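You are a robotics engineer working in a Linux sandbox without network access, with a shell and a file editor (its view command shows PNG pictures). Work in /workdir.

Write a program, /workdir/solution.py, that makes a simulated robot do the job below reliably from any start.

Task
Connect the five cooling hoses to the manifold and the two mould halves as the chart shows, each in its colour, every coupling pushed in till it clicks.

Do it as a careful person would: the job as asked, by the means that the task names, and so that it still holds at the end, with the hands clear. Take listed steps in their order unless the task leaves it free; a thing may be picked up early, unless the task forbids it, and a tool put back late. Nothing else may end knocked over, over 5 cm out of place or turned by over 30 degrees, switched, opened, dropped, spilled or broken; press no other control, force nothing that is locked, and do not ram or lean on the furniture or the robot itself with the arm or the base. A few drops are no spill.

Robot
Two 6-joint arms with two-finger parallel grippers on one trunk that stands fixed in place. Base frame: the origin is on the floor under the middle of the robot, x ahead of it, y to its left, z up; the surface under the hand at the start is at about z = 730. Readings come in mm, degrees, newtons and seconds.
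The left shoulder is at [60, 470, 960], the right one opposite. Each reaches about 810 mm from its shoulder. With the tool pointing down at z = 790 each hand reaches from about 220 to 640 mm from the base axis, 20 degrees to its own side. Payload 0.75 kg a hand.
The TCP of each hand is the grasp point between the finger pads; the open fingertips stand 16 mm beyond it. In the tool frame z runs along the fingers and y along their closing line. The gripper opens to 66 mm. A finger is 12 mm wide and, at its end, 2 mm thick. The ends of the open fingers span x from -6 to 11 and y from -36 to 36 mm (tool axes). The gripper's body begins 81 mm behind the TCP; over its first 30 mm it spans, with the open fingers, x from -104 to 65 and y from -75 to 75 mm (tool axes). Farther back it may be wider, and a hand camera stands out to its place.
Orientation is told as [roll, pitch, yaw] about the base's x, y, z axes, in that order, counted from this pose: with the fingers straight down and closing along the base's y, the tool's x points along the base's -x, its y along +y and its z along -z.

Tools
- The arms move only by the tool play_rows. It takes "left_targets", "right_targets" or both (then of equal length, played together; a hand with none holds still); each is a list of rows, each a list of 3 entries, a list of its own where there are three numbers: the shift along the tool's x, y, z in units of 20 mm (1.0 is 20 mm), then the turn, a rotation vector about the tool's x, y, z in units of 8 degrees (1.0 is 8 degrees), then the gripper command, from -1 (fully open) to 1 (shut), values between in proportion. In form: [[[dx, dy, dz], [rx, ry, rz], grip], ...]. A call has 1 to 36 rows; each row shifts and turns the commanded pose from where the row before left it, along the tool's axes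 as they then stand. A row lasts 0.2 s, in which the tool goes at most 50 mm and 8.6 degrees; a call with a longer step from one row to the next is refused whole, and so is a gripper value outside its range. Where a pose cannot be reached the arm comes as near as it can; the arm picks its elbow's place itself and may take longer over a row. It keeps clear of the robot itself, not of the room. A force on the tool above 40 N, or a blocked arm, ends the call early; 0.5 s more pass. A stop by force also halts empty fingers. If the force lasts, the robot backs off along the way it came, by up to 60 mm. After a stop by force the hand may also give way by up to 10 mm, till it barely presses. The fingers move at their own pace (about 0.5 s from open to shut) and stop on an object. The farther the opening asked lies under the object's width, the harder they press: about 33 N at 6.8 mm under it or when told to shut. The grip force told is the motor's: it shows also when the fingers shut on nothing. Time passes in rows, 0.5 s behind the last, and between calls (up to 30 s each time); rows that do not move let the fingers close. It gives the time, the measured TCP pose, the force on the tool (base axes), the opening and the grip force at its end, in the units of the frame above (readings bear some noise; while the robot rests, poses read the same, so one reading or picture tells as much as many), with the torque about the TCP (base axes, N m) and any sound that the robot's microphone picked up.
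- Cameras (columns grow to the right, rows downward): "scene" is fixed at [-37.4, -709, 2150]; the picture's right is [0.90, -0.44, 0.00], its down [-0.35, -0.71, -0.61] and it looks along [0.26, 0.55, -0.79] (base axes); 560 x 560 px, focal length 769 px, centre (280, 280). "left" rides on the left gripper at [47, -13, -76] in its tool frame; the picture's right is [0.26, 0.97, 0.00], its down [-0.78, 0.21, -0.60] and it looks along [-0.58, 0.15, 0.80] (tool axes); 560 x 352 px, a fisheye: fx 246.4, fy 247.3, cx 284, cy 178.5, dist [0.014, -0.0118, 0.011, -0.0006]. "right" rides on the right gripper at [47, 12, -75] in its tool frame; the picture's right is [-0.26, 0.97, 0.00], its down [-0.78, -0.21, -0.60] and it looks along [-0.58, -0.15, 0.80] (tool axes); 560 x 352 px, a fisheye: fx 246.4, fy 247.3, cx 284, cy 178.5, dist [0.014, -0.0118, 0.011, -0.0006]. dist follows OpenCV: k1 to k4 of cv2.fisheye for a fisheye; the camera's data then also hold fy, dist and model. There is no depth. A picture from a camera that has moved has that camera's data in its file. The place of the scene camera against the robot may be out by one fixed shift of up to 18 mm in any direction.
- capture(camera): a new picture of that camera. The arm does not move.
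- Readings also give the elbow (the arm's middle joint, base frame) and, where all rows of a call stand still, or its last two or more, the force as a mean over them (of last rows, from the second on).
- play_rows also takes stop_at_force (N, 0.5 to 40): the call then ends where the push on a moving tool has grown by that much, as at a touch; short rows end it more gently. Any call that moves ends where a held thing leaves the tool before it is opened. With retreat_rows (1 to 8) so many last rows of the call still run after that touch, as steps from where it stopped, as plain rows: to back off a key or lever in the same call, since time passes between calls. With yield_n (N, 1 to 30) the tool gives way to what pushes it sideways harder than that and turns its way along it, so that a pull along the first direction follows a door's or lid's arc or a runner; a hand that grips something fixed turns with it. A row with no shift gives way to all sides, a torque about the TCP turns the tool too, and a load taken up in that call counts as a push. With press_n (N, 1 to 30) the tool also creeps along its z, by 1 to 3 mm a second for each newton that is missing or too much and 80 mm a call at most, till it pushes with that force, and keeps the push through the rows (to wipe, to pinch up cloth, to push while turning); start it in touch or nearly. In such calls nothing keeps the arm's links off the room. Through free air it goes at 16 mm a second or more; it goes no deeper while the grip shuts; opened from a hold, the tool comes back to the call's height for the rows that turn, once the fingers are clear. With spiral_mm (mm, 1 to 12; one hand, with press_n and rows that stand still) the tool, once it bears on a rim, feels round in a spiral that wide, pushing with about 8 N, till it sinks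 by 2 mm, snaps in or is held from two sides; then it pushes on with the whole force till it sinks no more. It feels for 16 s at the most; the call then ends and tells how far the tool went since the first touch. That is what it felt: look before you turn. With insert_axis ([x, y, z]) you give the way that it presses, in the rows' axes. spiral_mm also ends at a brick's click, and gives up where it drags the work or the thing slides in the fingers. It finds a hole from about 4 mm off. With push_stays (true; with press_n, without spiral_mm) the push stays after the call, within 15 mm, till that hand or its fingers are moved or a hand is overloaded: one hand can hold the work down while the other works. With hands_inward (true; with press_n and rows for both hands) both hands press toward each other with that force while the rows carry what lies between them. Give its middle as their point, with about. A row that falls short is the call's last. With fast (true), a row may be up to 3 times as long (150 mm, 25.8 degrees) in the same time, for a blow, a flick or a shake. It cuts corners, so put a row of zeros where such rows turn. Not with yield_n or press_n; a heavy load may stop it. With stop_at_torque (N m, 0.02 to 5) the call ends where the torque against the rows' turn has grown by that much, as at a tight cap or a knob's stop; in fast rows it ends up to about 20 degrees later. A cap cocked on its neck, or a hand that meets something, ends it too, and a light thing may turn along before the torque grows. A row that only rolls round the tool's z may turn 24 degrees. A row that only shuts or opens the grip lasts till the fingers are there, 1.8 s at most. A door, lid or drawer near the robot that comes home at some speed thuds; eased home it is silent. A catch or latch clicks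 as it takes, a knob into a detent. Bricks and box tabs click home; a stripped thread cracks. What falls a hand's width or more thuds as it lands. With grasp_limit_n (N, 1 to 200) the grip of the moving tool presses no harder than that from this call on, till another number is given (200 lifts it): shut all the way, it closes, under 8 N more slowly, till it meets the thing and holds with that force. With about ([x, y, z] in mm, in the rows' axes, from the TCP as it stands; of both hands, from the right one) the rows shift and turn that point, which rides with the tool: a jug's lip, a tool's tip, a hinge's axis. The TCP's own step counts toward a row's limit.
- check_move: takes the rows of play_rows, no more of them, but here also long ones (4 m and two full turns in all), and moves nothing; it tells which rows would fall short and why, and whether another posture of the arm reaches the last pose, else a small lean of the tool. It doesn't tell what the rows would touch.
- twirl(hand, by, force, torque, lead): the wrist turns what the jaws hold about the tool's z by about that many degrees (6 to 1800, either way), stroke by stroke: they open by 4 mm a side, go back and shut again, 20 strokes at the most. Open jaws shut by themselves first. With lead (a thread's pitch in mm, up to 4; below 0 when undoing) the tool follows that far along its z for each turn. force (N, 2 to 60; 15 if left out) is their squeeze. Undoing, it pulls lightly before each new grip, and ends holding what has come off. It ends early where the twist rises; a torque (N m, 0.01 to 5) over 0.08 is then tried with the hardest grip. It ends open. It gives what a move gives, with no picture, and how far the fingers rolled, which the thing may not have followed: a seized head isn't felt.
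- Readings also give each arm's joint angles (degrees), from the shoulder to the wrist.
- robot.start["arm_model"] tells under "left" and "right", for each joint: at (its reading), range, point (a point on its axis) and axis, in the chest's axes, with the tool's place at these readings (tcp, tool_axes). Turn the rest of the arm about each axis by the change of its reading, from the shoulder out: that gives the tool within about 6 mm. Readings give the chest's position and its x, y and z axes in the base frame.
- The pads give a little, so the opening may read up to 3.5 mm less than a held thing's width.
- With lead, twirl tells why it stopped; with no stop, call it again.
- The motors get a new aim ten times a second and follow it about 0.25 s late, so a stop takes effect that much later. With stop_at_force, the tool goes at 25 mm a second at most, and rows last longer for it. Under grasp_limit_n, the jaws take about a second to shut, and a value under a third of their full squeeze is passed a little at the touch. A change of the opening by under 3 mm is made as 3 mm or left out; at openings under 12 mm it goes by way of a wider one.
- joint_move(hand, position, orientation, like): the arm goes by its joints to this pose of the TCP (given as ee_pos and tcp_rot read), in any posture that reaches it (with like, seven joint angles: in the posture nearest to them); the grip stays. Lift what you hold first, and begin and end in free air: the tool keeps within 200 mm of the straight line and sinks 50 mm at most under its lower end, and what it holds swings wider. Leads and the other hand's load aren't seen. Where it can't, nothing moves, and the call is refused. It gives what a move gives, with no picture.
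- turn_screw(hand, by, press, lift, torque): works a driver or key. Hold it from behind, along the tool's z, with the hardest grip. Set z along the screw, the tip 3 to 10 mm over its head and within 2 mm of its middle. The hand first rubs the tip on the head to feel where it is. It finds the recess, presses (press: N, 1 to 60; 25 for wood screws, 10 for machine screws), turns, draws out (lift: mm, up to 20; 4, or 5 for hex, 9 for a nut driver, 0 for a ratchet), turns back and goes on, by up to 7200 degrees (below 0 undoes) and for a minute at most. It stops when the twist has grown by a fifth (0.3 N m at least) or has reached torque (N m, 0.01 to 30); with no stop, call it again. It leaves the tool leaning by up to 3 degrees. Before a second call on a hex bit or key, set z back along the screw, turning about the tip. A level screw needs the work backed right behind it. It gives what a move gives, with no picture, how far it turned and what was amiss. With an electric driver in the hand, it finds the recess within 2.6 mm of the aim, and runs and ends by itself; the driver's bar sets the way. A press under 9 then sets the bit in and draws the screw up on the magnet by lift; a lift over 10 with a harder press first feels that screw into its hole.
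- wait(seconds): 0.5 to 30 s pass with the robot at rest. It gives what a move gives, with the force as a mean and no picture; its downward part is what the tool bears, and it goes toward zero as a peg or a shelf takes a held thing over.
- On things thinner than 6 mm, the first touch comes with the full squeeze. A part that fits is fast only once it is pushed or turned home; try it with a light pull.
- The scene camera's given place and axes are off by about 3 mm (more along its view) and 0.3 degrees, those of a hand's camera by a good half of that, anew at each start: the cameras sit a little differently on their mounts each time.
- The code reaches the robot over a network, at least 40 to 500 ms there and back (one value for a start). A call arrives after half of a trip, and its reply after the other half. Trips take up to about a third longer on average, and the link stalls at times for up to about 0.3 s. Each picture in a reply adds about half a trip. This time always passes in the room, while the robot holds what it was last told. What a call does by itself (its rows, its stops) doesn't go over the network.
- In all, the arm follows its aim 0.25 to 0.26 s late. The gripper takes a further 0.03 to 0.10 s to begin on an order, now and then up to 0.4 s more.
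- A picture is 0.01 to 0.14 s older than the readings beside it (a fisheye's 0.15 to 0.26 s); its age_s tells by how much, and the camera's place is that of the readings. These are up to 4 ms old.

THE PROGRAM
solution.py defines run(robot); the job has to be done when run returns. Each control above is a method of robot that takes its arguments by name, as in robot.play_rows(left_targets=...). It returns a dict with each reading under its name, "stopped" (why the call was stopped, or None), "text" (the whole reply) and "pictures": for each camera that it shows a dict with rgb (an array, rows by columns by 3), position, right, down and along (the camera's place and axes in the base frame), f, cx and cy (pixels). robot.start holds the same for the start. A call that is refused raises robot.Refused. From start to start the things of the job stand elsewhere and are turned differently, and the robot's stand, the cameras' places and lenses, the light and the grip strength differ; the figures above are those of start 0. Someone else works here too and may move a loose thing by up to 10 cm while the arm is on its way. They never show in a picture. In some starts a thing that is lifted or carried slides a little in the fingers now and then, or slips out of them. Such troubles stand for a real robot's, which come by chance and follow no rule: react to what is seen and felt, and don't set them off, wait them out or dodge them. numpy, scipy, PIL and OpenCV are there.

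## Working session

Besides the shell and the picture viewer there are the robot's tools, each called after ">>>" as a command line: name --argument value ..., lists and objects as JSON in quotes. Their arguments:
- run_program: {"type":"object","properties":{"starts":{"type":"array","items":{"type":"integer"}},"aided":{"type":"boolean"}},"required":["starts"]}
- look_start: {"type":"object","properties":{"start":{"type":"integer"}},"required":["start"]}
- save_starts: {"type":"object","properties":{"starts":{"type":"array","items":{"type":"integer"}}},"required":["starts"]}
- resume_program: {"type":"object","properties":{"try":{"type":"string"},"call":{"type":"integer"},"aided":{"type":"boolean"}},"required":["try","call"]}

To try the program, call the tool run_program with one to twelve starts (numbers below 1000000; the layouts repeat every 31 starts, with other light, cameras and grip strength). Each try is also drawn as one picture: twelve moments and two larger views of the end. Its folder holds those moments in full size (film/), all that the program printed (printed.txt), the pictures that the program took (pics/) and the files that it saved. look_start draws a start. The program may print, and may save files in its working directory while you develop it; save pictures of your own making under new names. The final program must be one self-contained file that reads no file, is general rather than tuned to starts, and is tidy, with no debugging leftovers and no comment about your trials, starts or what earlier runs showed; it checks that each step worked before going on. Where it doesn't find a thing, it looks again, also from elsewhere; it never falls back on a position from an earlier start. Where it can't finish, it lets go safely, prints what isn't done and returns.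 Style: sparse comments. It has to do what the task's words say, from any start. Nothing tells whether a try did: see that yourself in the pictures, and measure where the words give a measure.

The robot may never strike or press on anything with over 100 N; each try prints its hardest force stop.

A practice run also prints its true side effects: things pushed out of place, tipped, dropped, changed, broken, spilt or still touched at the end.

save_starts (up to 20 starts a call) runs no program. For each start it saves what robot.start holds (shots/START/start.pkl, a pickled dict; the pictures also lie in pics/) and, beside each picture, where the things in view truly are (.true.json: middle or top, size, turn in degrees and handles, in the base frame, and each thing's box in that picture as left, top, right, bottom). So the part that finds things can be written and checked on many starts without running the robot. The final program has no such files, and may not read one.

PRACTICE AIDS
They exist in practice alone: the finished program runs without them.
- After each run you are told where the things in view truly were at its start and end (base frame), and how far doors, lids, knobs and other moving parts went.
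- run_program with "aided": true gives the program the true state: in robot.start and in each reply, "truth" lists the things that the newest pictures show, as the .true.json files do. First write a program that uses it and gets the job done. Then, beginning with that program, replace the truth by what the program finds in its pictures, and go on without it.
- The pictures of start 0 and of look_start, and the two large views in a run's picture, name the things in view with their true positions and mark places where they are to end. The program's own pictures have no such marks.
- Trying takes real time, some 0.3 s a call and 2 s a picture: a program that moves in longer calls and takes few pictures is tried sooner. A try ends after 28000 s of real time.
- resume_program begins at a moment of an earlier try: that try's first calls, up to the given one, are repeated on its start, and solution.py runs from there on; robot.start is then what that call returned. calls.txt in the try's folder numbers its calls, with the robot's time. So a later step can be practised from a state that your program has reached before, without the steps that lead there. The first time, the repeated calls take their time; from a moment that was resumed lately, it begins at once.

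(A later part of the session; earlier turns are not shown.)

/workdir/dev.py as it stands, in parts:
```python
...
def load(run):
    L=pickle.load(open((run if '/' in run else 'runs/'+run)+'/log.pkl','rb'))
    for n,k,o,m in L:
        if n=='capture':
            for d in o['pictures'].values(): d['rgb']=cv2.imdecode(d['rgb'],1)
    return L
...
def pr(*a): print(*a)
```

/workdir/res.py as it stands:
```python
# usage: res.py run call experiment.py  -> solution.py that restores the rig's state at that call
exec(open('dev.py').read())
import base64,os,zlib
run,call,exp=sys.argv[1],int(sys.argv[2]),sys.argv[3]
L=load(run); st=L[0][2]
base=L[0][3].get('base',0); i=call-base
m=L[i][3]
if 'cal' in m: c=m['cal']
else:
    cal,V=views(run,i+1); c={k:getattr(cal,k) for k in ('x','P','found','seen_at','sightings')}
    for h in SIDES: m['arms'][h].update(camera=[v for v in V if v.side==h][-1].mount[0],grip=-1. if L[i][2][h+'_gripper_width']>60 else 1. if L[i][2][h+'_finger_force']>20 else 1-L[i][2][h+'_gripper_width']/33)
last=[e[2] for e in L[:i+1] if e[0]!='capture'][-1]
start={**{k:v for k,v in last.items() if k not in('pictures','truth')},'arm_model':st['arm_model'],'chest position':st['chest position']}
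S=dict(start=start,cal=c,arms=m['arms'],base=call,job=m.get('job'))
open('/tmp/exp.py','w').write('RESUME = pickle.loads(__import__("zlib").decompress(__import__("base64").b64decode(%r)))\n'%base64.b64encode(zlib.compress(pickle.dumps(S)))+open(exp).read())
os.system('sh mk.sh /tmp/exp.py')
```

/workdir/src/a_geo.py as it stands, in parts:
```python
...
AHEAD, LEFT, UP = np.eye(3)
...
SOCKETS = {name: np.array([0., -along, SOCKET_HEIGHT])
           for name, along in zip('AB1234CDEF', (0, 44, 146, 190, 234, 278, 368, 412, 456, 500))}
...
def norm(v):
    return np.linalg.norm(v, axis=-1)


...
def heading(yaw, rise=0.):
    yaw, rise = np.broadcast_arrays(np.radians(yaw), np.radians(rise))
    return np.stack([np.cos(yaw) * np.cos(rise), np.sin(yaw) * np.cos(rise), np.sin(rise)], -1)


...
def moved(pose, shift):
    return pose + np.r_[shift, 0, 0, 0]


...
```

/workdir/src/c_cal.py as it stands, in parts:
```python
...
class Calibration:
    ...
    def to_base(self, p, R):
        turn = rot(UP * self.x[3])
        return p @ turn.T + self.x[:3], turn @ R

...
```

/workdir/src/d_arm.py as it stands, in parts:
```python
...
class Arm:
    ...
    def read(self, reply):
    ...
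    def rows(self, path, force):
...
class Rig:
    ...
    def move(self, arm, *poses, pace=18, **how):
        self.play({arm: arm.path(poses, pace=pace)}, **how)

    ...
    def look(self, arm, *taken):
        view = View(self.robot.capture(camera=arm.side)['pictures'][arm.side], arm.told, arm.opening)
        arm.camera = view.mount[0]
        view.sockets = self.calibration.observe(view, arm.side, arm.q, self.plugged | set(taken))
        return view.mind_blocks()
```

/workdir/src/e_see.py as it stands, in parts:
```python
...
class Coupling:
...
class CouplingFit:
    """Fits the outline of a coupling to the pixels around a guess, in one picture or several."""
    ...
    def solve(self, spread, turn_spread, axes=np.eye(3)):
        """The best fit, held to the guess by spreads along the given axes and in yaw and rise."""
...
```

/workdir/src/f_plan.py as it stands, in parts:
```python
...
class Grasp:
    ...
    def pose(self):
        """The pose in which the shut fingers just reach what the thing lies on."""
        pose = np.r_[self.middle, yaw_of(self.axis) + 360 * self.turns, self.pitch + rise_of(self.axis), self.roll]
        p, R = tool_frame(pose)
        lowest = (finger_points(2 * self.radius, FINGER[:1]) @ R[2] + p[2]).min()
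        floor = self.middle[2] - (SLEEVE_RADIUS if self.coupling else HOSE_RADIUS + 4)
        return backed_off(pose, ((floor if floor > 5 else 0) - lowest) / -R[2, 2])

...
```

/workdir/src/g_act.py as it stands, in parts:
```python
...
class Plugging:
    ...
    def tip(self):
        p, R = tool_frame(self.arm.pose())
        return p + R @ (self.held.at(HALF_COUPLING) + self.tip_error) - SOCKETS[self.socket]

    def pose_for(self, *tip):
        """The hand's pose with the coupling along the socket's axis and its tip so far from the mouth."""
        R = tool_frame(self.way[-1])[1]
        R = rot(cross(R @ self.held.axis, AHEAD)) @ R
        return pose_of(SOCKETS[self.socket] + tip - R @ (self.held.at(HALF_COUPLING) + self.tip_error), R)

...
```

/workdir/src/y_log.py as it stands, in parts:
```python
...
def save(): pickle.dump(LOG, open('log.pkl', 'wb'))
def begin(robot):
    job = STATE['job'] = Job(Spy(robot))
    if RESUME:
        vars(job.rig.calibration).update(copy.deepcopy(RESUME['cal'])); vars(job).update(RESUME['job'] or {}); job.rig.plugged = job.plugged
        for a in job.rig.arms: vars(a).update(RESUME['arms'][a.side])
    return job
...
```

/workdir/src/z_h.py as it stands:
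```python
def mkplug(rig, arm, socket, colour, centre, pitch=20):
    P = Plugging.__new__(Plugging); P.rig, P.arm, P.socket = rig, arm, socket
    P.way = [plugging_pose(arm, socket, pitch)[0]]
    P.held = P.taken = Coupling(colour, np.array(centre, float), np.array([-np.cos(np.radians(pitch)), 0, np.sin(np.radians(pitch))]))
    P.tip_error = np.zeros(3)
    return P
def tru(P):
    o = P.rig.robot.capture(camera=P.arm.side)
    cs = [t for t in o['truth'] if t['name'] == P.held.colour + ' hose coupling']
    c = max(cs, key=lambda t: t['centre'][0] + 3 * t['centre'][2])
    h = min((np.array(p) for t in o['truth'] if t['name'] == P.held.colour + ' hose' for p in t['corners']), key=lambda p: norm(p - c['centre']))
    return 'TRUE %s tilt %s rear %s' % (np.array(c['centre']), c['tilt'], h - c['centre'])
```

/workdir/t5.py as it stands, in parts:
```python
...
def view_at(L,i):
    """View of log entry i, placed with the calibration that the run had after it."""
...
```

View /workdir/v/a.png

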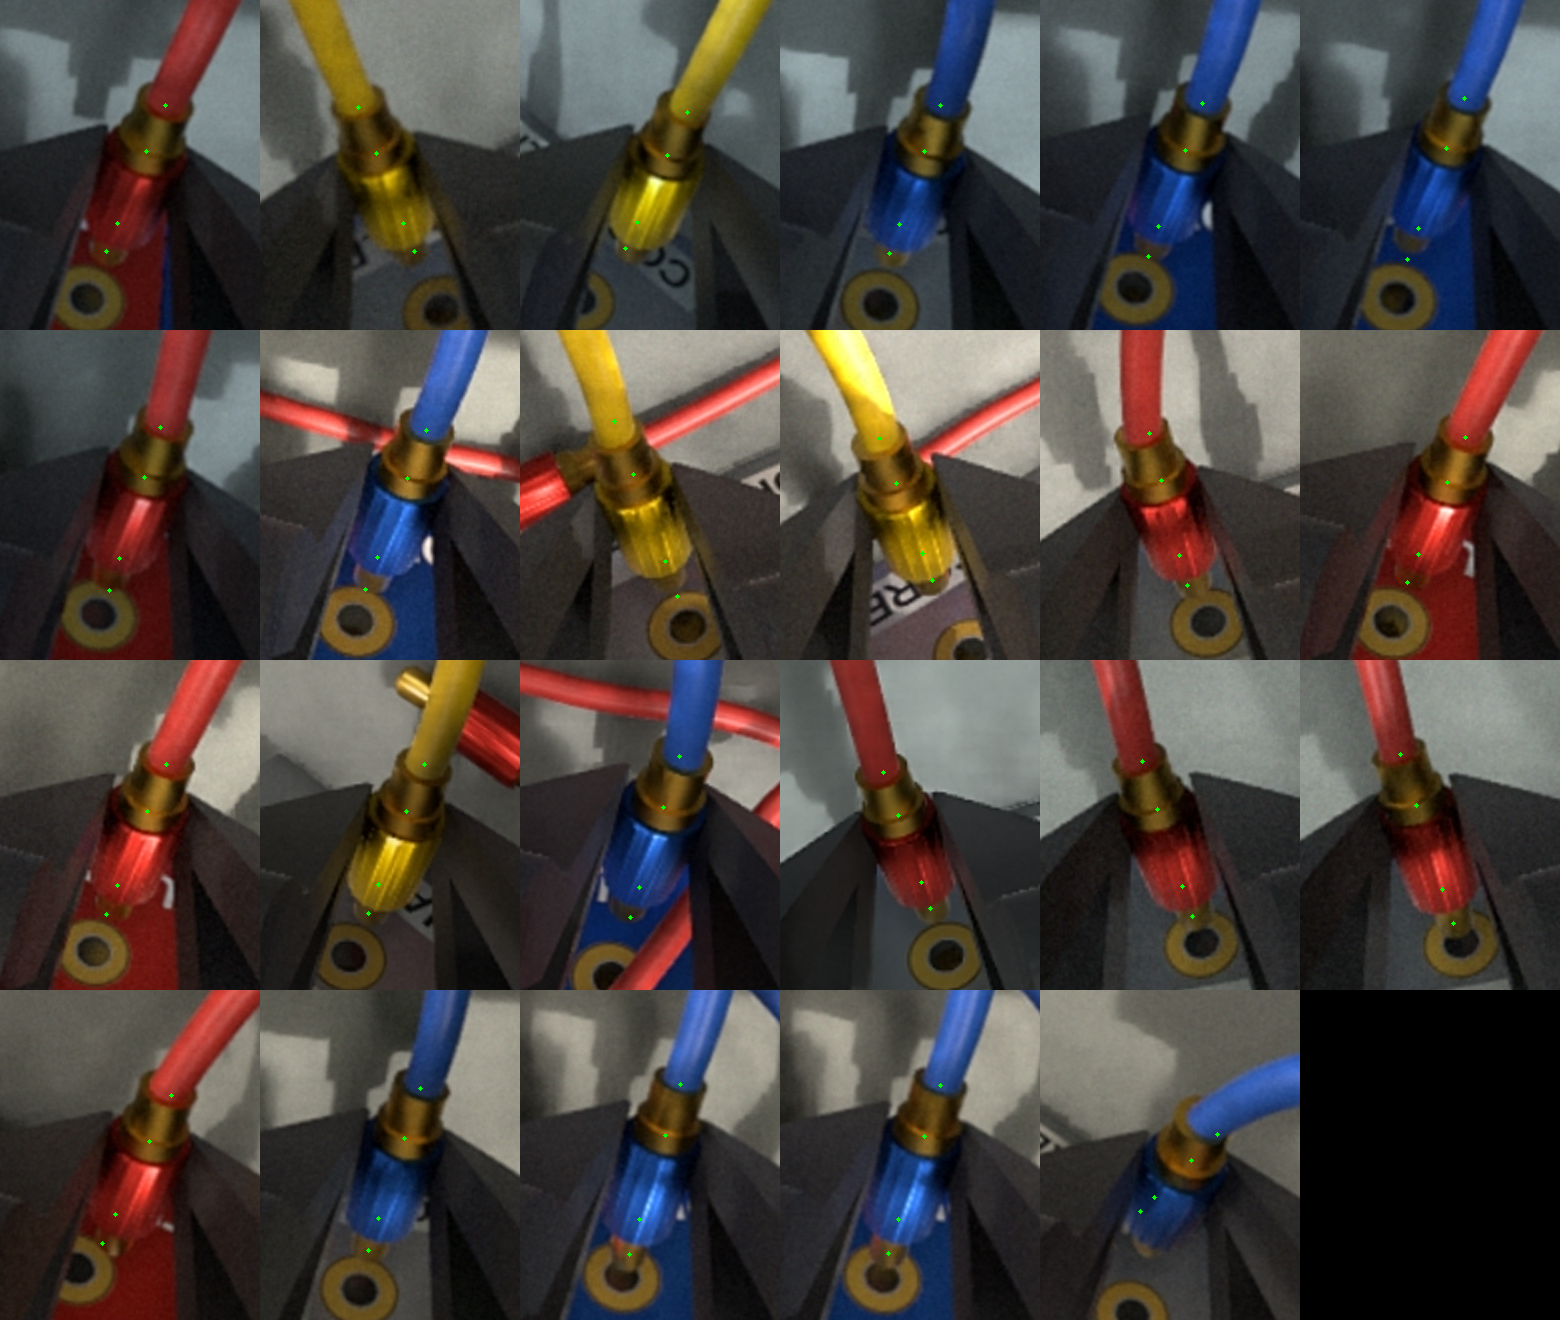

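```bash
cd /workdir && python3 - <<'E'
head=open('src/z_h.py').read()
open('src/z_e4.py','w').write(head+'''
def run(robot):
    job = begin(robot); rig = job.rig; arm = rig.arms[0]
    try:
        P = mkplug(rig, arm, 'B', 'red', (-3.6, .4, 15.6))
        for v, forces in enumerate(((4, 6, 8, 10), (4, 6, 8, 10), (4, 6, 8, 10, 12, 14, 16, 18, 20, 22, 24, 26))):
            for t in ((-9, 0, 2), (-5, 0, 1)): rig.move(arm, P.pose_for(*t))
            pr('before', v, P.tip(), arm.force, tru(P))
            rig.move(arm, P.pose_for(3, 0, -2), pace=2, free=False)
            pr('touch', P.tip(), arm.force, tru(P))
            for f in forces:
                p = P.pose_for(P.tip()[0], 0, -3)
                if v == 0: rig.move(arm, moved(p, AHEAD), free=False, force=f * AHEAD)
                else: rig.move(arm, *[moved(p, (1 + n / 6, y, z)) for n, (y, z) in enumerate(((0, 1.5), (0, -1.5), (0, 0), (1.5, 0), (-1.5, 0), (0, 0)))], free=False, force=f * AHEAD)
                pr('V', f, P.tip(), arm.force, tru(P))
                if rig.clicked: break
            if rig.clicked: break
            p = arm.pose()
            rig.move(arm, p, free=False); pr('relax', P.tip(), tru(P))
            rig.move(arm, moved(p, -24 * AHEAD), pace=4); pr('back', P.tip())
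            rig.move(arm, P.pose_for(-16, 0, -6), pace=4); P.look()
        rig.move(arm, arm.pose(), free=False); pr('relax', P.tip(), tru(P))
    except Exception: pr(traceback.format_exc())
    finally: save()
''')
E
python3 res.py 015_start7 40 src/z_e4.py
```

```text
(no output)
```

>>> resume_program --try "015_start7" --call 40 --aided true

```text
start 7: the program ran to its end; ended at 115 s after 59 calls; force stops 0; side effects: ch red3 a is still touched; picture: runs/018_start7/film.png
truly, at the start (base frame, mm): blue hose middle [284.0, 123.0, 734.0]; blue hose coupling middle [283.0, 357.0, 738.0], turned -179.0 degrees; blue hose coupling middle [289.0, -111.0, 738.0], turned 1.0 degrees; blue hose middle [324.0, 157.0, 734.0]; blue hose coupling middle [322.0, 391.0, 738.0], turned -179.0 degrees; blue hose coupling middle [329.0, -77.0, 738.0], turned 1.0 degrees; red hose middle [474.0, 124.0, 735.0]; red hose coupling middle [476.0, 358.0, 738.0], turned 180.0 degrees; red hose coupling middle [475.0, -110.0, 738.0], turned 0.0 degrees; red hose middle [383.0, 136.0, 735.0]; red hose coupling middle [393.0, 370.0, 738.0], turned 178.0 degrees; red hose coupling middle [377.0, -97.0, 738.0], turned -2.0 degrees; yellow hose middle [423.0, 150.0, 735.0]; yellow hose coupling middle [426.0, 299.0, 738.0], turned -2.0 degrees; yellow hose coupling middle [419.0, 1.0, 738.0], turned 179.0 degrees; green riser block middle [320.0, -345.0, 755.0], turned -90.0 degrees
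truly, at the end (base frame, mm): blue hose middle [284.0, 123.0, 734.0]; blue hose coupling middle [283.0, 357.0, 738.0], turned -179.0 degrees; blue hose coupling middle [289.0, -111.0, 738.0], turned 1.0 degrees; blue hose middle [317.0, 156.0, 735.0]; blue hose coupling middle [321.0, 390.0, 738.0], turned 177.0 degrees; blue hose coupling middle [328.0, -77.0, 738.0], turned 3.0 degrees; red hose middle [474.0, 124.0, 735.0]; red hose coupling middle [476.0, 358.0, 738.0], turned 180.0 degrees; red hose coupling middle [475.0, -110.0, 738.0], turned 0.0 degrees; red hose middle [363.0, 185.0, 747.0]; red hose coupling middle [497.0, 328.0, 776.0], turned 96.0 degrees; red hose coupling middle [351.0, -36.0, 738.0], turned 10.0 degrees; yellow hose middle [423.0, 150.0, 735.0]; yellow hose coupling middle [426.0, 299.0, 738.0], turned -2.0 degrees; yellow hose coupling middle [419.0, 1.0, 738.0], turned 179.0 degrees; green riser block middle [320.0, -345.0, 755.0], turned -90.0 degrees
```

```bash
cd /workdir; cat runs/018_start7/out.txt | cut -c1-500
```

```text
43 before 0 [-5.1  0.2  3.3] [-4.7  2.1  2.6] TRUE [478. 328. 780.] tilt 92 rear [-24.   0.  -1.]
45 touch [ 2.4  0.3 -3. ] [-9.3  2.9  4.3] TRUE [486. 327. 774.] tilt 91 rear [-24.   0.   0.]
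47 V 4 [ 3.3  0.4 -2.8] [-8.   1.2  3.9] TRUE [487. 328. 774.] tilt 91 rear [-24.   0.   0.]
49 V 6 [ 4.1  0.5 -2.9] [-10.5   1.9   5. ] TRUE [487. 328. 774.] tilt 92 rear [-24.   0.   0.]
51 V 8 [ 7.   0.4 -3.1] [-12.    2.1  -0.3] TRUE [490. 328. 774.] tilt 92 rear [-24.   0.   0.]
53 V 10 [ 8.5  0.4 -3. ] [-18.5   2.8   1.9] TRUE [492. 328. 774.] tilt 92 rear [-24.   0.   0.]
55 relax [ 8.5  0.8 -3.2] TRUE [492. 328. 774.] tilt 92 rear [-24.   0.  -1.]
56 back [-11.5   2.2  -3.4]
58 held [-3.2  0.7 15.5] from [-3.6  0.4 15.6] ang [ 0.  19.8] m 1.05 ['B', '2', '3'] now [-16.   -0.9  -5. ] TRUE [-9.4 -0.  -0.7] tilt 93
61 before 1 [-3.6  0.2  2.4] [-5.4  3.   2.1] TRUE [479. 327. 779.] tilt 93 rear [-24.   0.  -1.]
63 touch [ 2.4  0.7 -2.4] [-6.7  2.2  1.2] TRUE [485. 328. 774.] tilt 92 rear [-24.   0.  -1.]
65 V 4 [ 2.9  0.5 -2.3] [-2.1 -1.3 -2.1] TRUE [486. 328. 774.] tilt 92 rear [-24.   0.   0.]
67 V 6 [ 3.3  0.5 -2.4] [-5.2 -0.8 -4.9] TRUE [486. 328. 774.] tilt 92 rear [-24.   0.   0.]
69 V 8 [ 4.3  0.7 -2.2] [-7.7  0.3 -4.1] TRUE [487. 328. 775.] tilt 91 rear [-24.   0.  -1.]
71 V 10 [ 7.4  0.5 -0.7] [-7.2 -0.7 -6. ] TRUE [490. 328. 775.] tilt 89 rear [-24.   0.   1.]
73 relax [ 7.1  0.8 -0.5] TRUE [490. 328. 775.] tilt 89 rear [-24.   0.   1.]
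74 back [-15.1   1.   -0.7]
76 held [-3.5  0.5 15.6] from [-3.6  0.4 15.6] ang [ 0.1 19.9] m 1.06 ['B', '2', '3'] now [-15.6  -1.   -3.6] TRUE [-8.8  0.2 -1.3] tilt 89
79 before 2 [-5.   0.1  1.8] [-5.4  1.4  1.1] TRUE [478. 327. 778.] tilt 89 rear [-24.   0.   0.]
81 touch [ 2.2  0.6 -1.8] [-8.6  2.8  4.6] TRUE [485. 328. 775.] tilt 89 rear [-24.   0.   0.]
83 V 4 [ 3.7  0.8 -1.4] [-2.1 -0.6 -1.5] TRUE [486. 328. 775.] tilt 90 rear [-23.   0.   0.]
85 V 6 [ 5.2  0.9 -1.6] [-6.9  0.4 -2.9] TRUE [488. 328. 775.] tilt 90 rear [-24.   0.   0.]
87 V 8 [ 8.2  0.7 -1.4] [-4.6 -1.3 -3.5] TRUE [491. 328. 775.] tilt 90 rear [-24.   0.   0.]
89 V 10 [ 9.2  0.8 -1.5] [-10.2   0.7  -0.6] TRUE [492. 328. 775.] tilt 90 rear [-24.   1.   0.]
91 V 12 [ 9.8  0.5 -1.5] [-11.3  -0.3  -1. ] TRUE [492. 328. 775.] tilt 90 rear [-24.   0.   0.]
93 V 14 [10.3  0.5 -1.5] [-13.6   1.2  -3. ] TRUE [493. 328. 775.] tilt 90 rear [-24.   0.   0.]
95 V 16 [10.8  0.2 -1.9] [-19.5   1.9  -1.5] TRUE [493. 328. 775.] tilt 90 rear [-24.   1.   0.]
96    ** None snap
97 V 18 [14.8  0.5 -0.4] [-14.8   0.4  -5.4] TRUE [497. 328. 776.] tilt 88 rear [-24.   1.   0.]
99 relax [14.5  1.  -0. ] TRUE [497. 328. 776.] tilt 88 rear [-24.   1.   0.]
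```

```bash
cd /workdir && cat > t7.py <<'E'
exec(open('t5.py').read().split("if __name__")[0])
D=pickle.load(open('/tmp/held.pkl','rb')); last=None
for n,d in enumerate(D):
    key=(d['run'],d['socket'],tuple(d['taken']))
    cnt=cnt+1 if key==last else 0; last=key
    if cnt!=1: continue
    v=view_at(d['L'],2); p,R=v.tool
    g=p+R@d['taken']; gb=v.cal.to_base(g,R)[0]
    cs=[t for t in v.truth if t['name']==d['colour']+' hose coupling']
    if not cs: continue
    t=min(cs,key=lambda t:norm(t['centre']-gb))
    if norm(t['centre']-gb)>25: continue
    h=min((np.array(q) for u in v.truth if u['name']==d['colour']+' hose' for q in u['corners']),key=lambda q:norm(q-t['centre']))
    guess=Coupling(d['colour'],g,R@heading(180,d['pitch']))
    f=CouplingFit([v],guess,blur=.6,between_fingers=True).solve([2,1.5,.25],[1,.3],R)
    x=v.cal.x; O=np.array([round((x[0]-511)/50)*50+507,round((x[1]-372)/50)*50+372,775-46.])
    true=np.array(t['centre'])-O
    print(d['run'][4:],d['call'],d['colour'],d['socket'],v.side,'tilt',t['tilt'],'rear',h-t['centre'],'est-true',f.centre-true,'taken',d['taken'],'fit',(f.centre-p)@R,'cal',x[:3]-O)
E
python3 t7.py
```

```text
start0 74 red 3 left tilt 90 rear [-24.   0.   0.] est-true [ 0.8  0.4 -2.9] taken [-3.8 -0.  14.8] fit [-3.2  0.6 14.8] cal [2.1 0.2 0.4]
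start0 153 red B left tilt 90 rear [-24.  -1.   0.] est-true [ 2.8  0.5 -4.2] taken [-3.8 -0.  18.3] fit [-4.6  0.6 18.2] cal [2.3 0.4 0.3]
start0 254 red B left tilt 90 rear [-25.   0.   0.] est-true [ 2.1  0.7 -3.6] taken [-3.8 -0.  16.3] fit [-4.1  0.6 16.2] cal [2.8 0.2 0.5]
start0 320 yellow E right tilt 90 rear [-24.   0.   0.] est-true [-1.7  0.4  0.4] taken [-3.8  0.  15. ] fit [-3.1  0.9 15.1] cal [ 3.  -0.9  0.9]
start0 406 yellow D right tilt 89 rear [-24.  -1.   0.] est-true [ 1.1  0.1 -2.1] taken [-3.8  0.  17.1] fit [-4.8  0.6 17. ] cal [ 3.1 -0.6  1.1]
start0 466 yellow D right tilt 91 rear [-24.   0.  -1.] est-true [ 1.   0.1 -1.6] taken [-3.6  0.  16.2] fit [-3.8  0.8 16.1] cal [ 3.2 -0.2  1.5]
start0 526 yellow D left tilt 89 rear [-24.   0.   0.] est-true [-0.9 -0.4 -1.1] taken [-3.8 -0.  17. ] fit [-5.2  0.5 16.9] cal [ 3.1 -0.1  1.4]
start0 601 yellow D left tilt 89 rear [-24.   0.   0.] est-true [-1.8  0.1  0.4] taken [-3.8 -0.  16.9] fit [-4.2  0.4 16.9] cal [3.3 0.1 1.4]
start0 653 yellow D right tilt 91 rear [-24.   0.   0.] est-true [ 0.5 -0.2 -0.9] taken [-3.6  0.  16. ] fit [-3.6  0.8 15.9] cal [3.4 0.2 1.3]
start0 722 blue A left tilt 90 rear [-24.   0.   0.] est-true [ 2.1  1.3 -3.8] taken [-3.8  0.  16.5] fit [-3.6  0.9 16.4] cal [3.5 0.2 1.4]
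start0 815 blue 1 left tilt 90 rear [-24.   0.   0.] est-true [ 1.2  0.4 -2.8] taken [-3.8  0.  14.7] fit [-2.3  0.7 14.7] cal [3.4 0.2 1.4]
start0 880 blue 2 left tilt 90 rear [-24.  -1.   0.] est-true [ 1.3 -0.3 -3.2] taken [-3.8  0.  16.1] fit [-5.3  0.8 16.1] cal [3.5 0.2 1.4]
start0 937 blue C right tilt 91 rear [-24.   0.   0.] est-true [-1.7  0.4  0.3] taken [-3.8  0.  14.6] fit [-4.4  0.8 14.6] cal [3.4 0.1 1.5]
start0 1054 blue 1 left tilt 90 rear [-24.   0.   0.] est-true [-4.  -0.4  2.5] taken [-0. -0. 15.] fit [-1.3  0.  15.1] cal [3.4 0.2 1.4]
start0 1145 red F right tilt 91 rear [-24.  -1.   0.] est-true [-0.7 -1.1 -0.8] taken [-3.8  0.  16.4] fit [-3.4  0.  16.3] cal [3.4 0.3 1.2]
start0 1216 red 4 left tilt 91 rear [-24.   0.  -1.] est-true [ 0.8 -0.1 -3.7] taken [-3.8 -0.  15.8] fit [-3.   1.1 15.8] cal [3.4 0.3 1.2]
start7 40 red B left tilt 91 rear [-24.   0.   0.] est-true [ 0.1  0.9 -1.7] taken [-3.8 -0.  15.7] fit [-3.6  0.4 15.6] cal [ 8.9 -1.6  1.8]
start7 106 red 3 left tilt 90 rear [-24.   0.   0.] est-true [-0.5  0.7 -0.8] taken [-3.8  0.  15.9] fit [-3.6  0.4 15.9] cal [ 9.2 -1.1  2.2]
start7 160 blue A left tilt 90 rear [-24.   0.   1.] est-true [ 0.6  0.2 -2. ] taken [-3.8  0.  16.2] fit [-3.7  0.6 16.1] cal [ 9.1 -0.8  2.3]
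start7 212 blue 1 left tilt 89 rear [-24.   0.   0.] est-true [-0.1  0.  -2.9] taken [-3.8 -0.  15.9] fit [-3.1  0.5 15.9] cal [ 8.9 -0.9  2.1]
start7 287 blue 2 left tilt 91 rear [-24.   0.  -1.] est-true [ 0.6  0.2 -2.8] taken [-3.8  0.  16.4] fit [-3.8  0.8 16.4] cal [ 8.8 -1.7  2.3]
start7 332 yellow E left tilt 90 rear [-24.  -2.   0.] est-true [ 0.6 -2.6 -0.8] taken [-3.8 -0.  15.6] fit [-5.   0.2 15.5] cal [ 8.9 -1.7  2.4]
start7 398 yellow E right tilt 89 rear [-24.   0.   0.] est-true [-3.5 -1.5  0.9] taken [-3.8 -0.  13.6] fit [-3.4 -0.8 13.6] cal [ 8.9 -1.7  2.3]
start7 470 yellow D right tilt 91 rear [-24.   0.   0.] est-true [-0.1 -0.1 -0.6] taken [-7.5  0.  15.7] fit [-10.9  -0.6  15.6] cal [ 9.4 -1.6  3.1]
start7 531 yellow D right tilt 90 rear [-24.   0.   0.] est-true [ 0.5 -0.4 -2. ] taken [-3.8  0.  14.9] fit [-7.8 -0.8 14.8] cal [ 9.4 -1.7  3. ]
start7 706 red 4 left tilt 91 rear [ 6. 45.  4.] est-true [-0.1  0.5 -1.8] taken [-3.8  0.  15.6] fit [-4.4  1.1 15.6] cal [ 9.1 -1.8  3. ]
start7 756 red F right tilt 92 rear [-24.  -1.   0.] est-true [ 0.6 -0.4 -2.3] taken [-3.8  0.  18.9] fit [-5.1 -1.5 18.7] cal [ 9.1 -1.8  3. ]
start7 1103 red 4 left tilt 88 rear [-25.   0.   1.] est-true [ 0.5 -0.2 -3.2] taken [-3.8 -0.  17.1] fit [-5.7  1.2 17.1] cal [ 9.5 -1.9  3. ]
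start7 1160 red 4 left tilt 89 rear [-24.   0.   0.] est-true [ 1.9 -0.  -2.9] taken [-3.8 -0.  15.7] fit [-5.7  1.4 15.7] cal [ 9.4 -1.9  3. ]
start7 1233 red 4 left tilt 87 rear [-24.  -1.   1.] est-true [ 1.7 -0.5 -3. ] taken [-3.8 -0.  16. ] fit [-4.8  1.6 16. ] cal [ 9.4 -1.9  3. ]
start7 1288 red 4 left tilt 87 rear [-24.  -1.   1.] est-true [ 1.1 -0.8 -3. ] taken [-3.8 -0.  17.2] fit [-4.5  1.3 17.2] cal [ 9.4 -2.   3. ]
start7 1345 red 4 left tilt 89 rear [-24.   0.   0.] est-true [ 0.8  0.2 -3.1] taken [-3.8  0.  16.7] fit [-4.5  1.2 16.7] cal [ 9.3 -1.9  3. ]
start15 42 blue 2 left tilt 90 rear [-24.   0.   0.] est-true [-0.6 -0.2 -1.7] taken [-3.8 -0.  16.2] fit [-4.7 -0.2 16.2] cal [-3.3  5.7  0.3]
start15 86 blue A left tilt 90 rear [-24.   0.   0.] est-true [ 1.4  1.3 -3.5] taken [-3.8 -0.  16.4] fit [-6.   0.1 16.3] cal [-3.6  5.6  0.9]
start15 161 blue 1 left tilt 90 rear [-24.   0.   0.] est-true [-0.2  0.  -1.7] taken [-3.8  0.  15.7] fit [-6.7 -0.1 15.7] cal [-2.6  5.5  1.9]
start15 233 blue 1 left tilt 91 rear [-24.   0.   0.] est-true [-1.4  0.2 -1. ] taken [-3.8 -0.  16.3] fit [-3.4 -0.1 16.3] cal [-2.8  5.8  2.3]
start15 309 yellow E left tilt 88 rear [-24.   0.   1.] est-true [-2.2 -1.6  0.3] taken [-3.8  0.  16.6] fit [-5.6  0.1 16.6] cal [-3.   6.   2.5]
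start15 577 red B left tilt 91 rear [-21.  30. -33.] est-true [ 1.5  0.9 -3.3] taken [-3.8 -0.  16.3] fit [-6.6  0.4 16.2] cal [-3.3  5.8  2.8]
start15 671 blue 1 left tilt 89 rear [-24.   1.   0.] est-true [-0.2  0.7 -1.7] taken [-3.8 -0.  10.4] fit [-5.3  0.5 10.4] cal [-3.2  5.9  2.8]
start15 710 blue 1 left tilt 88 rear [-104.  -42.   -6.] est-true [ 1.5  0.9 -4. ] taken [-3.8  0.  16.4] fit [-5.5  0.9 16.4] cal [-3.2  5.7  2.7]
start15 810 red 3 left tilt 92 rear [-24.   0.  -1.] est-true [-1.1  0.1 -1.2] taken [-3.8  0.1 16.3] fit [-2.2  0.8 16.3] cal [-3.2  5.5  2.7]
start15 1043 red F right tilt 90 rear [-24.  -1.   0.] est-true [-0.6 -1.  -1.1] taken [-3.8 -0.  17.1] fit [-5.3 -1.1 17.1] cal [-3.1  4.3  3.9]
start15 1085 red 4 left tilt 91 rear [-25.   0.   0.] est-true [-0.4  0.2 -1.7] taken [-3.8 -0.  16.7] fit [-4.7  1.  16.7] cal [-3.   4.2  3.8]
start15 1262 red 4 left tilt 90 rear [-24.   0.   0.] est-true [ 0.9 -0.5 -2.1] taken [-3.8 -0.  17. ] fit [-5.2  0.9 17. ] cal [-3.   4.2  3.7]
start22 69 red B left tilt 90 rear [-24.   0.   0.] est-true [ 1.5  0.1 -1.6] taken [-3.8 -0.  16.8] fit [-5.3 -2.7 16.8] cal [-3.5  3.9  0.6]
start22 124 red 3 left tilt 89 rear [-24.   0.   0.] est-true [-1.8 -0.1  0.6] taken [-3.8 -0.  16.3] fit [-1.1 -2.6 16.4] cal [-3.4  3.8  0.8]
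start22 167 red F right tilt 93 rear [-24.  -1.  -1.] est-true [-0.5 -1.9 -1.8] taken [-3.8  0.  15.7] fit [-5.8 -0.1 15.6] cal [-2.8  2.2  1.5]
start22 298 red F right tilt 90 rear [-24.   0.  -1.] est-true [-1.5 -0.5 -0.1] taken [-3.8  0.  15.1] fit [-3.7  0.1 15.1] cal [-2.4  2.   1.8]
start22 342 red 4 left tilt 90 rear [-25.  -1.   0.] est-true [ 0.3 -0.2 -2.4] taken [-3.8  0.  16.3] fit [-4.  -1.7 16.3] cal [-2.4  1.9  1.8]
start22 500 red 4 left tilt 90 rear [-24.   0.  -1.] est-true [ 0.4  0.  -1.8] taken [-3.8 -0.  16.7] fit [-7.2 -1.1 16.7] cal [-2.2  2.1  1.3]
start22 567 blue A left tilt 94 rear [-24.   1.  -1.] est-true [ 2.1  1.5 -2.8] taken [-3.8 -0.  17.2] fit [-4.8 -1.4 17.1] cal [-2.   2.2  1.2]
start22 645 blue 1 left tilt 91 rear [-24.   0.  -1.] est-true [-1.3  0.7 -1.6] taken [-3.8 -0.  15.6] fit [-3.1 -1.5 15.6] cal [-2.   2.2  1. ]
start22 786 blue 2 left tilt 101 rear [-24.   0.  -4.] est-true [-1.5  0.7 -3.9] taken [-3.8  0.  16.4] fit [-4.8 -1.  16.4] cal [-2.   1.9  0.9]
start22 1362 blue C left tilt 80 rear [-24.   0.   4.] est-true [ 4.1 -0.2 -2.5] taken [-3.8 -0.  17.3] fit [-6.3 -0.6 17.3] cal [-2.   1.5  0.9]
start7 61 red B left tilt 92 rear [-24.   0.  -1.] est-true [ 1.   0.1 -2.6] taken [-3.6  0.4 15.6] fit [-2.5  0.5 15.5] cal [ 8.6 -1.5  1.9]
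start7 60 red B left tilt 105 rear [-23.   1.  -6.] est-true [-1.6  1.  -5.4] taken [-3.6  0.4 15.6] fit [-1.   0.3 15.5] cal [ 8.8 -1.6  1.8]
```

```bash
cd /workdir && cat > t7.py <<'E'
exec(open('t5.py').read().split("if __name__")[0])
import matplotlib; matplotlib.use('Agg'); import matplotlib.pyplot as plt
E
python3 -c "import matplotlib" ; cat > t7.py <<'E'
exec(open('t5.py').read().split("if __name__")[0])
D=pickle.load(open('/tmp/held.pkl','rb')); last=None
nums=lambda s:[float(x) for x in re.findall(r'-?\d+\.?\d*',s)]
T={}; rows=[]
for n,d in enumerate(D):
    if not d['run'].startswith('015'): continue
    if d['run'] not in T: T[d['run']]=[l for l in open('runs/%s/out.txt'%d['run']) if len(l.split())>1 and l.split()[0].isdigit()]
    ls=T[d['run']]; i=next(i for i,l in enumerate(ls) if l.startswith('%d held'%d['call']))
    if ls[i+1].split()[1]!='near': continue
    v=view_at(d['L'],2); p,R=v.tool
    g=p+R@d['taken']; gb=v.cal.to_base(g,R)[0]
    cs=[t for t in v.truth if t['name']==d['colour']+' hose coupling']
    if not cs: continue
    t=min(cs,key=lambda t:norm(t['centre']-gb))
    if norm(t['centre']-gb)>25: continue
    x=v.cal.x; O=np.array([round((x[0]-511)/50)*50+507,round((x[1]-372)/50)*50+372,775-46.])
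    true=np.array(t['centre'])-O-SOCKETS[d['socket']]+24*heading(0,t['tilt']-90)
    now=np.array(nums(ls[i].split('now')[1])[:3]); err=now-true
    near=None; out=[]
    for l in ls[i+1:]:
        w=l.split()[1]
        if w=='near': near=np.array(nums(l)[1:4])-err
        elif w=='touch': touch=np.array(nums(l)[1:4])-err
        elif w=='push': out.append((nums(l)[1],np.array(nums(l)[2:5])-err))
        elif w=='**': out.append(('snap',out[-1][1])) if 'snap' in l else 0
        else: break
    if len(out)<3: continue
    rows.append((out[2][1][0]-touch[0]>2.2 or out[2][1][0]>4.5,d['run'][4:],d['call'],d['socket'],v.side[0],t['tilt'],near,touch,out[2][1],out[-1][1],'SNAP' if any(o[0]=='snap' for o in out) else ''))
for r in sorted(rows,key=lambda r:(r[0],r[7][2])): print(*r)
E
python3 t7.py
```

```text
False start0 1054 1 l 90 [-0.3 -0.8 -3.4] [-0.2 -1.8 -5.9] [ 0.  -0.3 -4.8] [ 0.  -0.3 -4.8] 
False start7 402 E r 90 [ 0.   1.7 -0.7] [-0.2  2.1 -4.4] [ 0.2  1.6 -5.3] [ 0.2  1.6 -5.3] 
False start0 955 C r 88 [ 0.5  1.9 -3.3] [ 0.7  4.1 -4. ] [ 0.8  4.2 -4.1] [ 0.8  4.2 -4.1] 
False start22 433 4 l 88 [-4.3 -1.5 -4.8] [ 0.7 -0.9 -3.5] [ 1.2 -0.7 -3.5] [ 1.2 -0.7 -3.5] 
False start0 653 D r 91 [-4.6  1.1  0.7] [-0.   3.3 -3.2] [ 0.1  3.7 -3.4] [ 0.1  3.7 -3.4] 
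False start22 380 4 l 90 [-6.1  0.5 -1.6] [-0.5 -1.5 -3.1] [-0.  -1.3 -2.8] [-0.  -1.3 -2.8] 
False start15 723 1 l 84 [-2.3 -0.6 -1.4] [-0. -2. -3.] [ 0.3 -1.8 -2.7] [ 0.3 -1.8 -2.7] 
False start7 1173 4 l 84 [-2.6  0.2 -2.3] [ 0.3 -0.4 -2.7] [ 0.3 -1.4 -2.9] [ 0.3 -1.4 -2.9] 
False start0 320 E r 90 [-3.3 -0.5 -0.5] [ 1.1  1.4 -0.2] [3.2 0.8 0.3] [3.2 0.8 0.3] 
False start22 395 4 l 90 [-5.1  2.3  0.6] [0.6 1.2 0.1] [0.9 1.5 0.4] [0.9 1.5 0.4] 
False start7 40 B l 91 [-4.1 -1.2  2.5] [ 1.3 -0.6  0.1] [ 3.3 -0.6  0.6] [ 3.3 -0.6  0.6] 
False start7 1188 4 l 84 [-2.9  0.   0.8] [ 2.5 -0.2  0.5] [ 4.3 -0.6  1.5] [ 6.  -1.6  3.6] 
False start22 167 F r 93 [-3.1  2.2  3.5] [0.6 2.3 1.4] [0.9 2.9 2.3] [0.9 2.9 2.3] 
False start7 338 E l 91 [-3.9  1.1  1.5] [0.7 0.6 1.4] [ 1.9 -0.1  1.5] [ 1.9 -0.1  1.5] 
False start7 1160 4 l 89 [-4.9 -0.6  2.4] [-0.   0.   1.6] [ 1.7 -0.3  2.1] [ 1.7 -0.3  2.1] 
False start7 756 F r 92 [-4.9  0.5  3.7] [0.2 0.7 1.8] [0.2 0.9 1.7] [0.2 0.9 1.7] 
False start15 710 1 l 88 [-4.8 -1.3  3.4] [ 0.5 -1.3  1.9] [2.5 0.  3. ] [2.5 0.  3. ] 
False start0 815 1 l 90 [-2.9 -1.8  3.4] [-0.1  0.7  2.1] [0.4 0.1 2.2] [0.4 0.1 2.2] 
False start7 793 F r 93 [-5.4  1.1  1.2] [-0.   1.4  2.2] [0.1 1.8 1.8] [0.1 1.8 1.8] 
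False start22 342 4 l 90 [-4.1  0.2  2.1] [ 0.7 -1.   2.2] [ 1.3 -0.4  2. ] [ 1.3 -0.4  2. ] 
False start15 86 A l 90 [-3.5 -1.3  4.8] [ 0.4 -2.   2.3] [ 0.7 -1.6  3.4] [ 0.7 -1.6  3.4] 
False start22 206 F r 95 [-4.3  0.8  2.4] [0.1 2.5 2.4] [0.5 2.2 2.7] [0.5 2.2 2.7] 
False start0 735 A l 90 [-3.2 -1.   2.4] [ 0.3 -2.5  2.5] [ 0.4 -2.6  2.4] [ 0.4 -2.6  2.4] 
False start22 579 A l 94 [-5.  -1.4  4.4] [-0.4 -2.3  2.6] [-0.2 -2.1  2.7] [-0.2 -2.1  2.7] 
False start15 577 B l 91 [-6.8 -1.4  4.1] [-0.3 -2.3  2.6] [ 0.3 -1.3  3.3] [ 0.3 -1.3  3.3] 
False start22 407 4 l 89 [-6.2 -2.7  1.5] [ 0.1 -3.   2.7] [ 0.5 -2.4  1.6] [ 0.5 -2.4  1.6] 
False start22 259 F r 100 [-6.3  1.5  3.3] [-0.3  1.3  2.8] [0.  0.9 3. ] [0.  0.9 3. ] 
False start22 367 4 l 90 [-4.9 -0.5  4.6] [ 0.  -0.5  2.9] [0.6 0.1 3.2] [0.6 0.1 3.2] 
False start7 806 F r 93 [-6.1  3.   3.5] [-0.6  3.3  3. ] [-0.3  3.   2.8] [-0.3  3.   2.8] 
False start22 354 4 l 90 [-7.   0.2  1.1] [-0.5 -1.1  3. ] [ 0.1 -0.5  2.8] [ 0.1 -0.5  2.8] 
False start0 722 A l 90 [-5.6 -0.9  4.4] [ 0.  -2.6  3. ] [ 0.1 -2.   3.2] [ 0.1 -2.   3.2] 
False start7 818 F r 93 [-4.4 -1.7  3.7] [-0.3 -0.8  3.2] [-0.1 -0.8  3. ] [-0.1 -0.8  3. ] 
False start22 888 2 l 99 [-6.  -0.4  4.3] [ 0.3 -0.2  3.3] [0.7 0.4 3.3] [0.7 0.4 3.3] 
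False start0 748 A l 90 [-5.2 -0.4  5. ] [-0.2  0.4  3.8] [0.  0.5 4. ] [0.  0.5 4. ] 
False start7 768 F r 93 [-4.1  0.9  5.2] [0.5 1.4 4. ] [0.6 1.4 4. ] [0.6 1.4 4. ] 
False start22 420 4 l 89 [-2.3 -1.8  6.4] [ 0.4 -0.6  4.1] [ 1.  -0.4  4.9] [ 1.  -0.4  4.9] 
False start0 153 B l 90 [-6.3 -2.5  4.1] [-1.2 -0.6  4.1] [ 0.9 -0.9  4.6] [ 0.9 -0.9  4.6] 
False start22 180 F r 94 [-4.7  1.5  4.1] [-0.2  1.9  4.3] [0.  2.5 4.3] [0.  2.5 4.3] 
False start22 567 A l 94 [-6.  -1.6  4.6] [-0.5 -1.1  4.3] [-0.2 -1.1  4.1] [-0.2 -1.1  4.1] 
False start22 219 F r 95 [-3.8  3.4  4.5] [0.3 4.6 4.3] [0.4 4.9 3.9] [0.4 4.9 3.9] 
False start7 781 F r 93 [-5.   0.2  6.1] [-0.3  1.   5.3] [-0.3  1.3  5.5] [-0.3  1.3  5.5] 
False start22 591 A l 94 [-6.  -1.8  7.3] [-0.2 -2.   5.3] [ 0.  -1.8  5.8] [ 0.  -1.8  5.8] 
False start0 1242 4 l 92 [-6.4 -0.1  6.8] [-0.  -0.6  5.3] [ 0.1 -1.1  5.6] [ 0.1 -1.1  5.6] 
False start0 1229 4 l 92 [-3.9  0.3  3.8] [-0.3 -0.6  5.3] [-0.1 -1.1  4.9] [-0.1 -1.1  4.9] 
False start22 232 F r 96 [-3.9 -1.7  6. ] [-0.6 -1.4  5.4] [-0.3 -1.   5.5] [-0.3 -1.   5.5] 
False start22 786 2 l 101 [-2.8 -1.2  8.9] [-0.7 -2.6  5.7] [-0.1 -2.4  6. ] [-0.1 -2.4  6. ] 
False start0 1216 4 l 91 [-6.5  1.5  1.4] [ 0.2 -0.4  6. ] [ 0.6 -1.   5.9] [ 0.6 -1.   5.9] 
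False start22 831 2 l 100 [-4.6 -1.8  8.3] [-0.5 -0.1  6.6] [-0.1 -0.1  6.5] [-0.1 -0.1  6.5] 
False start22 860 2 l 99 [-5.7 -3.8  9. ] [-0.9 -3.4  7. ] [-0.4 -3.   7.6] [-0.4 -3.   7.6] 
False start22 193 F r 95 [-4.8  2.1  6.9] [-0.4  1.6  7.5] [-0.1  2.2  7.2] [-0.1  2.2  7.2] 
False start7 830 F r 93 [-4.3  0.8  7.7] [0.2 1.5 7.6] [0.3 1.6 7.4] [0.3 1.6 7.4] 
False start22 846 2 l 100 [-6.4  2.1  9.7] [-0.9  1.1  8.4] [-0.6  1.1  8.5] [-0.6  1.1  8.5] 
False start22 801 2 l 101 [-4.4 -1.3  9.6] [-0.6 -1.2  9.5] [-0.2 -1.7  9.3] [-0.2 -1.7  9.3] 
False start22 245 F r 99 [-6.   1.1 12.7] [-0.5  2.  11.9] [ 0.   2.  12.2] [ 0.   2.  12.2] 
False start22 816 2 l 100 [-4.8 -0.4 11.8] [ 0.  -1.7 12.4] [ 0.4 -1.  12.4] [ 0.4 -1.  12.4] 
False start22 874 2 l 99 [-6.  -0.5 14. ] [-0.8 -0.5 12.6] [-0.3 -0.3 12.4] [-0.3 -0.3 12.4] 
True start22 1368 C l 79 [-7.7  2.3 -1.5] [-4.6 -0.1 -2. ] [3.9 0.8 0.9] [6.3 0.8 0.1] 
True start22 124 3 l 89 [-3.7  0.4 -1.4] [ 0.9 -0.7 -1.7] [8.8 0.4 1.3] [14.7  0.3  1.2] SNAP
True start15 315 E l 89 [-1.5  0.7 -0.4] [ 2.1  0.4 -1.5] [7.9 3.3 1.6] [10.   1.9  0.3] 
True start0 1067 1 l 89 [-4.8  0.7 -0.9] [ 1.7 -0.5 -1. ] [ 7.3 -0.2  2.1] [15.4 -1.   3.1] 
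True start15 1043 F r 90 [-3.9  0.7  1.2] [ 2.5  0.6 -1. ] [9.5 0.8 2. ] [15.   0.9  2.2] SNAP
True start0 336 E r 91 [-2.1  1.9 -1.5] [ 0.3  2.7 -1. ] [7.9 1.7 0.9] [14.2  1.3  2.4] SNAP
True start0 532 D l 88 [-3.3  0.7 -0.1] [ 2.3 -0.1 -0.6] [7.9 1.8 1.8] [9.6 0.3 0.7] 
True start7 843 F r 93 [-4.   1.2 -1.3] [ 1.5  0.6 -0.5] [6.9 0.7 0.4] [8.6 0.8 0.4] 
True start7 52 B l 88 [-0.5 -0.4 -1.2] [ 2.6  0.9 -0.5] [7.6 0.  0.6] [ 9.7 -0.1  0.1] 
True start7 106 3 l 90 [-3.7 -0.4  0.1] [ 1.5 -0.6 -0.4] [ 6.7 -1.1  2.1] [ 8.4 -2.2  2.6] 
True start7 357 E l 89 [-2.2  1.8 -0.6] [ 1.8 -0.2 -0.3] [8.  0.8 2.1] [ 8.4 -0.3  1.6] 
True start0 666 D r 91 [-6.5  1.1  0.3] [ 1.   1.7 -0.3] [3.7 0.4 1. ] [8.8 0.8 1.6] 
True start0 607 D l 88 [-3.  -1.2 -2.3] [ 2.6 -0.2 -0.1] [8.1 1.3 1.6] [9.7 0.9 1.8] 
True start22 298 F r 90 [-0.9  1.8  1.1] [ 1.9  0.1 -0.1] [9.9 0.  3.2] [16.4  0.7  3. ] SNAP
True start22 500 4 l 90 [-3.6 -0.6  1.7] [-2.  -0.7 -0.1] [4.4 1.7 2.6] [10.9  1.3  3.6] 
True start15 161 1 l 90 [-2.8  1.2  2.2] [ 2.1 -0.3 -0.1] [7.5 0.  3.1] [10.2  0.1  2.2] 
True start15 42 2 l 90 [-2.8  0.5  1.7] [ 2.  -0.3  0. ] [7.1 0.1 2.5] [9.4 0.5 2.8] 
True start15 233 1 l 91 [-2.6 -1.5  1.7] [ 2.3 -0.5  0.2] [ 8.3 -0.1  2.6] [12.4 -0.2  2.7] 
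True start0 1145 F r 91 [-3.   1.6  1.2] [2.  0.3 0.2] [7.9 0.3 0.8] [14.1  0.7  1.3] SNAP
True start0 1254 4 l 91 [-4.5 -0.1  1.3] [-0.1 -1.   0.3] [ 5.1 -0.7  1.6] [10.4 -1.1  2.8] 
True start15 810 3 l 92 [-4.  -0.5  1.9] [1.8 0.1 0.3] [8.2 0.7 3.5] [15.6  0.8  4. ] SNAP
True start7 474 D r 91 [-2.8 -0.3  1.6] [2.3 0.6 0.4] [ 7.8 -0.6  3.8] [9.9 0.4 3.7] 
True start0 828 1 l 89 [-3.3 -1.1  1.6] [ 1.9 -1.2  0.5] [ 4.6 -1.1  1.4] [ 8.8 -1.7  2.7] 
True start0 470 D r 91 [-5.2 -1.   2.4] [2.1 0.2 0.5] [ 4.6 -0.2  1.9] [9.4 0.2 2.6] 
True start7 287 2 l 91 [-4.9  0.5  3.6] [ 1.7 -0.5  0.5] [ 7.2 -0.7  3.9] [ 7.9 -1.6  3.7] 
True start15 1085 4 l 91 [-3.7 -0.1  2.1] [ 1.6 -0.2  0.5] [4.9 0.3 1.2] [11.5  0.7  2.4] 
True start0 970 C r 88 [-3.7 -0.1  1.7] [1.5 0.5 0.6] [ 7.  -0.7  1.5] [ 8.5 -0.5  1. ] 
True start7 212 1 l 89 [-3.4 -0.   3.6] [ 2.2 -0.4  0.7] [ 7.4 -0.9  4.2] [ 8.4 -1.6  3.5] 
True start15 99 A l 91 [-4.8 -0.8  1.3] [ 1.1 -0.5  0.7] [ 5.1 -0.4  3.5] [ 9.3 -0.5  2.6] 
True start0 941 C r 90 [-3.2  0.7  0.3] [-0.   2.5  0.8] [ 4.6 -0.4  1.4] [ 4.6 -0.4  1.4] 
True start22 69 B l 90 [-5.2 -0.7  1.6] [ 0.5 -0.3  0.8] [7.5 0.2 2.8] [9.5 0.1 2.1] 
True start22 645 1 l 91 [-1.6 -0.4  2.5] [ 2.6 -0.5  0.8] [ 8.  -0.1  3.9] [10.9 -0.3  2.9] 
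True start15 736 1 l 84 [-4.3 -1.5  2.7] [0.8 0.3 0.9] [4.1 0.8 2.2] [6.8 0.5 3.7] 
True start7 535 D r 90 [-4.4  0.6  1.6] [1.1 1.2 0.9] [ 4.4 -0.2  2. ] [8.  0.  2.6] 
True start7 1345 4 l 89 [-4.7  1.3  1.4] [ 1.4 -0.7  1. ] [ 7.3 -0.2  2.3] [ 7.8 -1.3  2.3] 
True start15 1262 4 l 90 [-5.  -0.2  2.1] [0.7 0.4 1. ] [6.9 1.2 2.7] [7.7 1.3 2.8] 
True start7 1288 4 l 87 [-5.3  1.9  0.8] [0.9 0.7 1.2] [ 4.8 -0.3  2.7] [ 7.5 -0.7  2.7] 
True start7 160 A l 90 [-5.4 -0.6  1.9] [0.7 0.1 1.3] [ 4.3 -0.1  3. ] [ 8.5 -0.4  3.5] 
True start0 74 3 l 90 [-5.1 -0.3  3.2] [ 1.3 -0.8  1.4] [ 5.  -0.4  2.7] [11.5 -0.9  3.7] 
True start0 166 B l 90 [-3.6 -0.7  2. ] [ 1.6 -0.3  1.4] [ 4.4 -0.6  3.1] [ 9.3 -1.   4.5] 
True start22 603 A l 94 [-5.6 -1.2  2.4] [ 1.  -1.1  1.6] [ 4.8 -0.3  3.2] [14.5 -0.6  4.6] SNAP
True start0 254 B l 90 [-6.3 -1.1  5. ] [ 0.3 -1.9  1.6] [ 4.8 -0.3  4.9] [ 9.9 -0.5  2.6] 
True start7 712 4 l 91 [-3.4 -0.3  3. ] [ 1.  -2.1  1.6] [ 7.1 -1.3  4.3] [ 7.9 -2.2  4. ] 
True start7 1233 4 l 87 [-6.6  0.9  1.3] [0.4 0.2 1.6] [4.2 0.2 2.3] [ 7.2 -0.6  2.6] 
True start0 761 A l 89 [-5.3 -0.7 -0.6] [ 1.3 -1.1  1.7] [ 8.1 -0.8  2.7] [16.  -1.3  3.6] 
True start15 589 B l 91 [-3.8 -0.7  3.3] [ 2.1 -0.7  1.7] [ 8.2 -0.5  4.9] [ 9.9 -0.2  4. ] 
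True start7 1103 4 l 88 [-4.5  0.1  1.8] [ 1.2 -0.6  2. ] [ 5.6 -0.7  3.4] [ 9.  -1.5  3.5] 
True start7 417 E r 90 [-4.   0.8  1.4] [1.2 0.8 2. ] [4.9 0.8 2.1] [8.3 0.9 2.9] 
True start0 880 2 l 90 [-4.5  0.2  4.1] [-0.1 -1.   2.3] [7.8 0.5 4.7] [ 8.6 -0.3  4. ] 
True start0 408 D r 89 [-4.5 -0.9  0.5] [-0.1 -0.4  2.6] [ 3.9 -0.4  2.6] [ 8.  -0.7  4.1] Traceback (most recent call last):
  File "<string>", line 1, in <module>
    import matplotlib
ModuleNotFoundError: No module named 'matplotlib'
```

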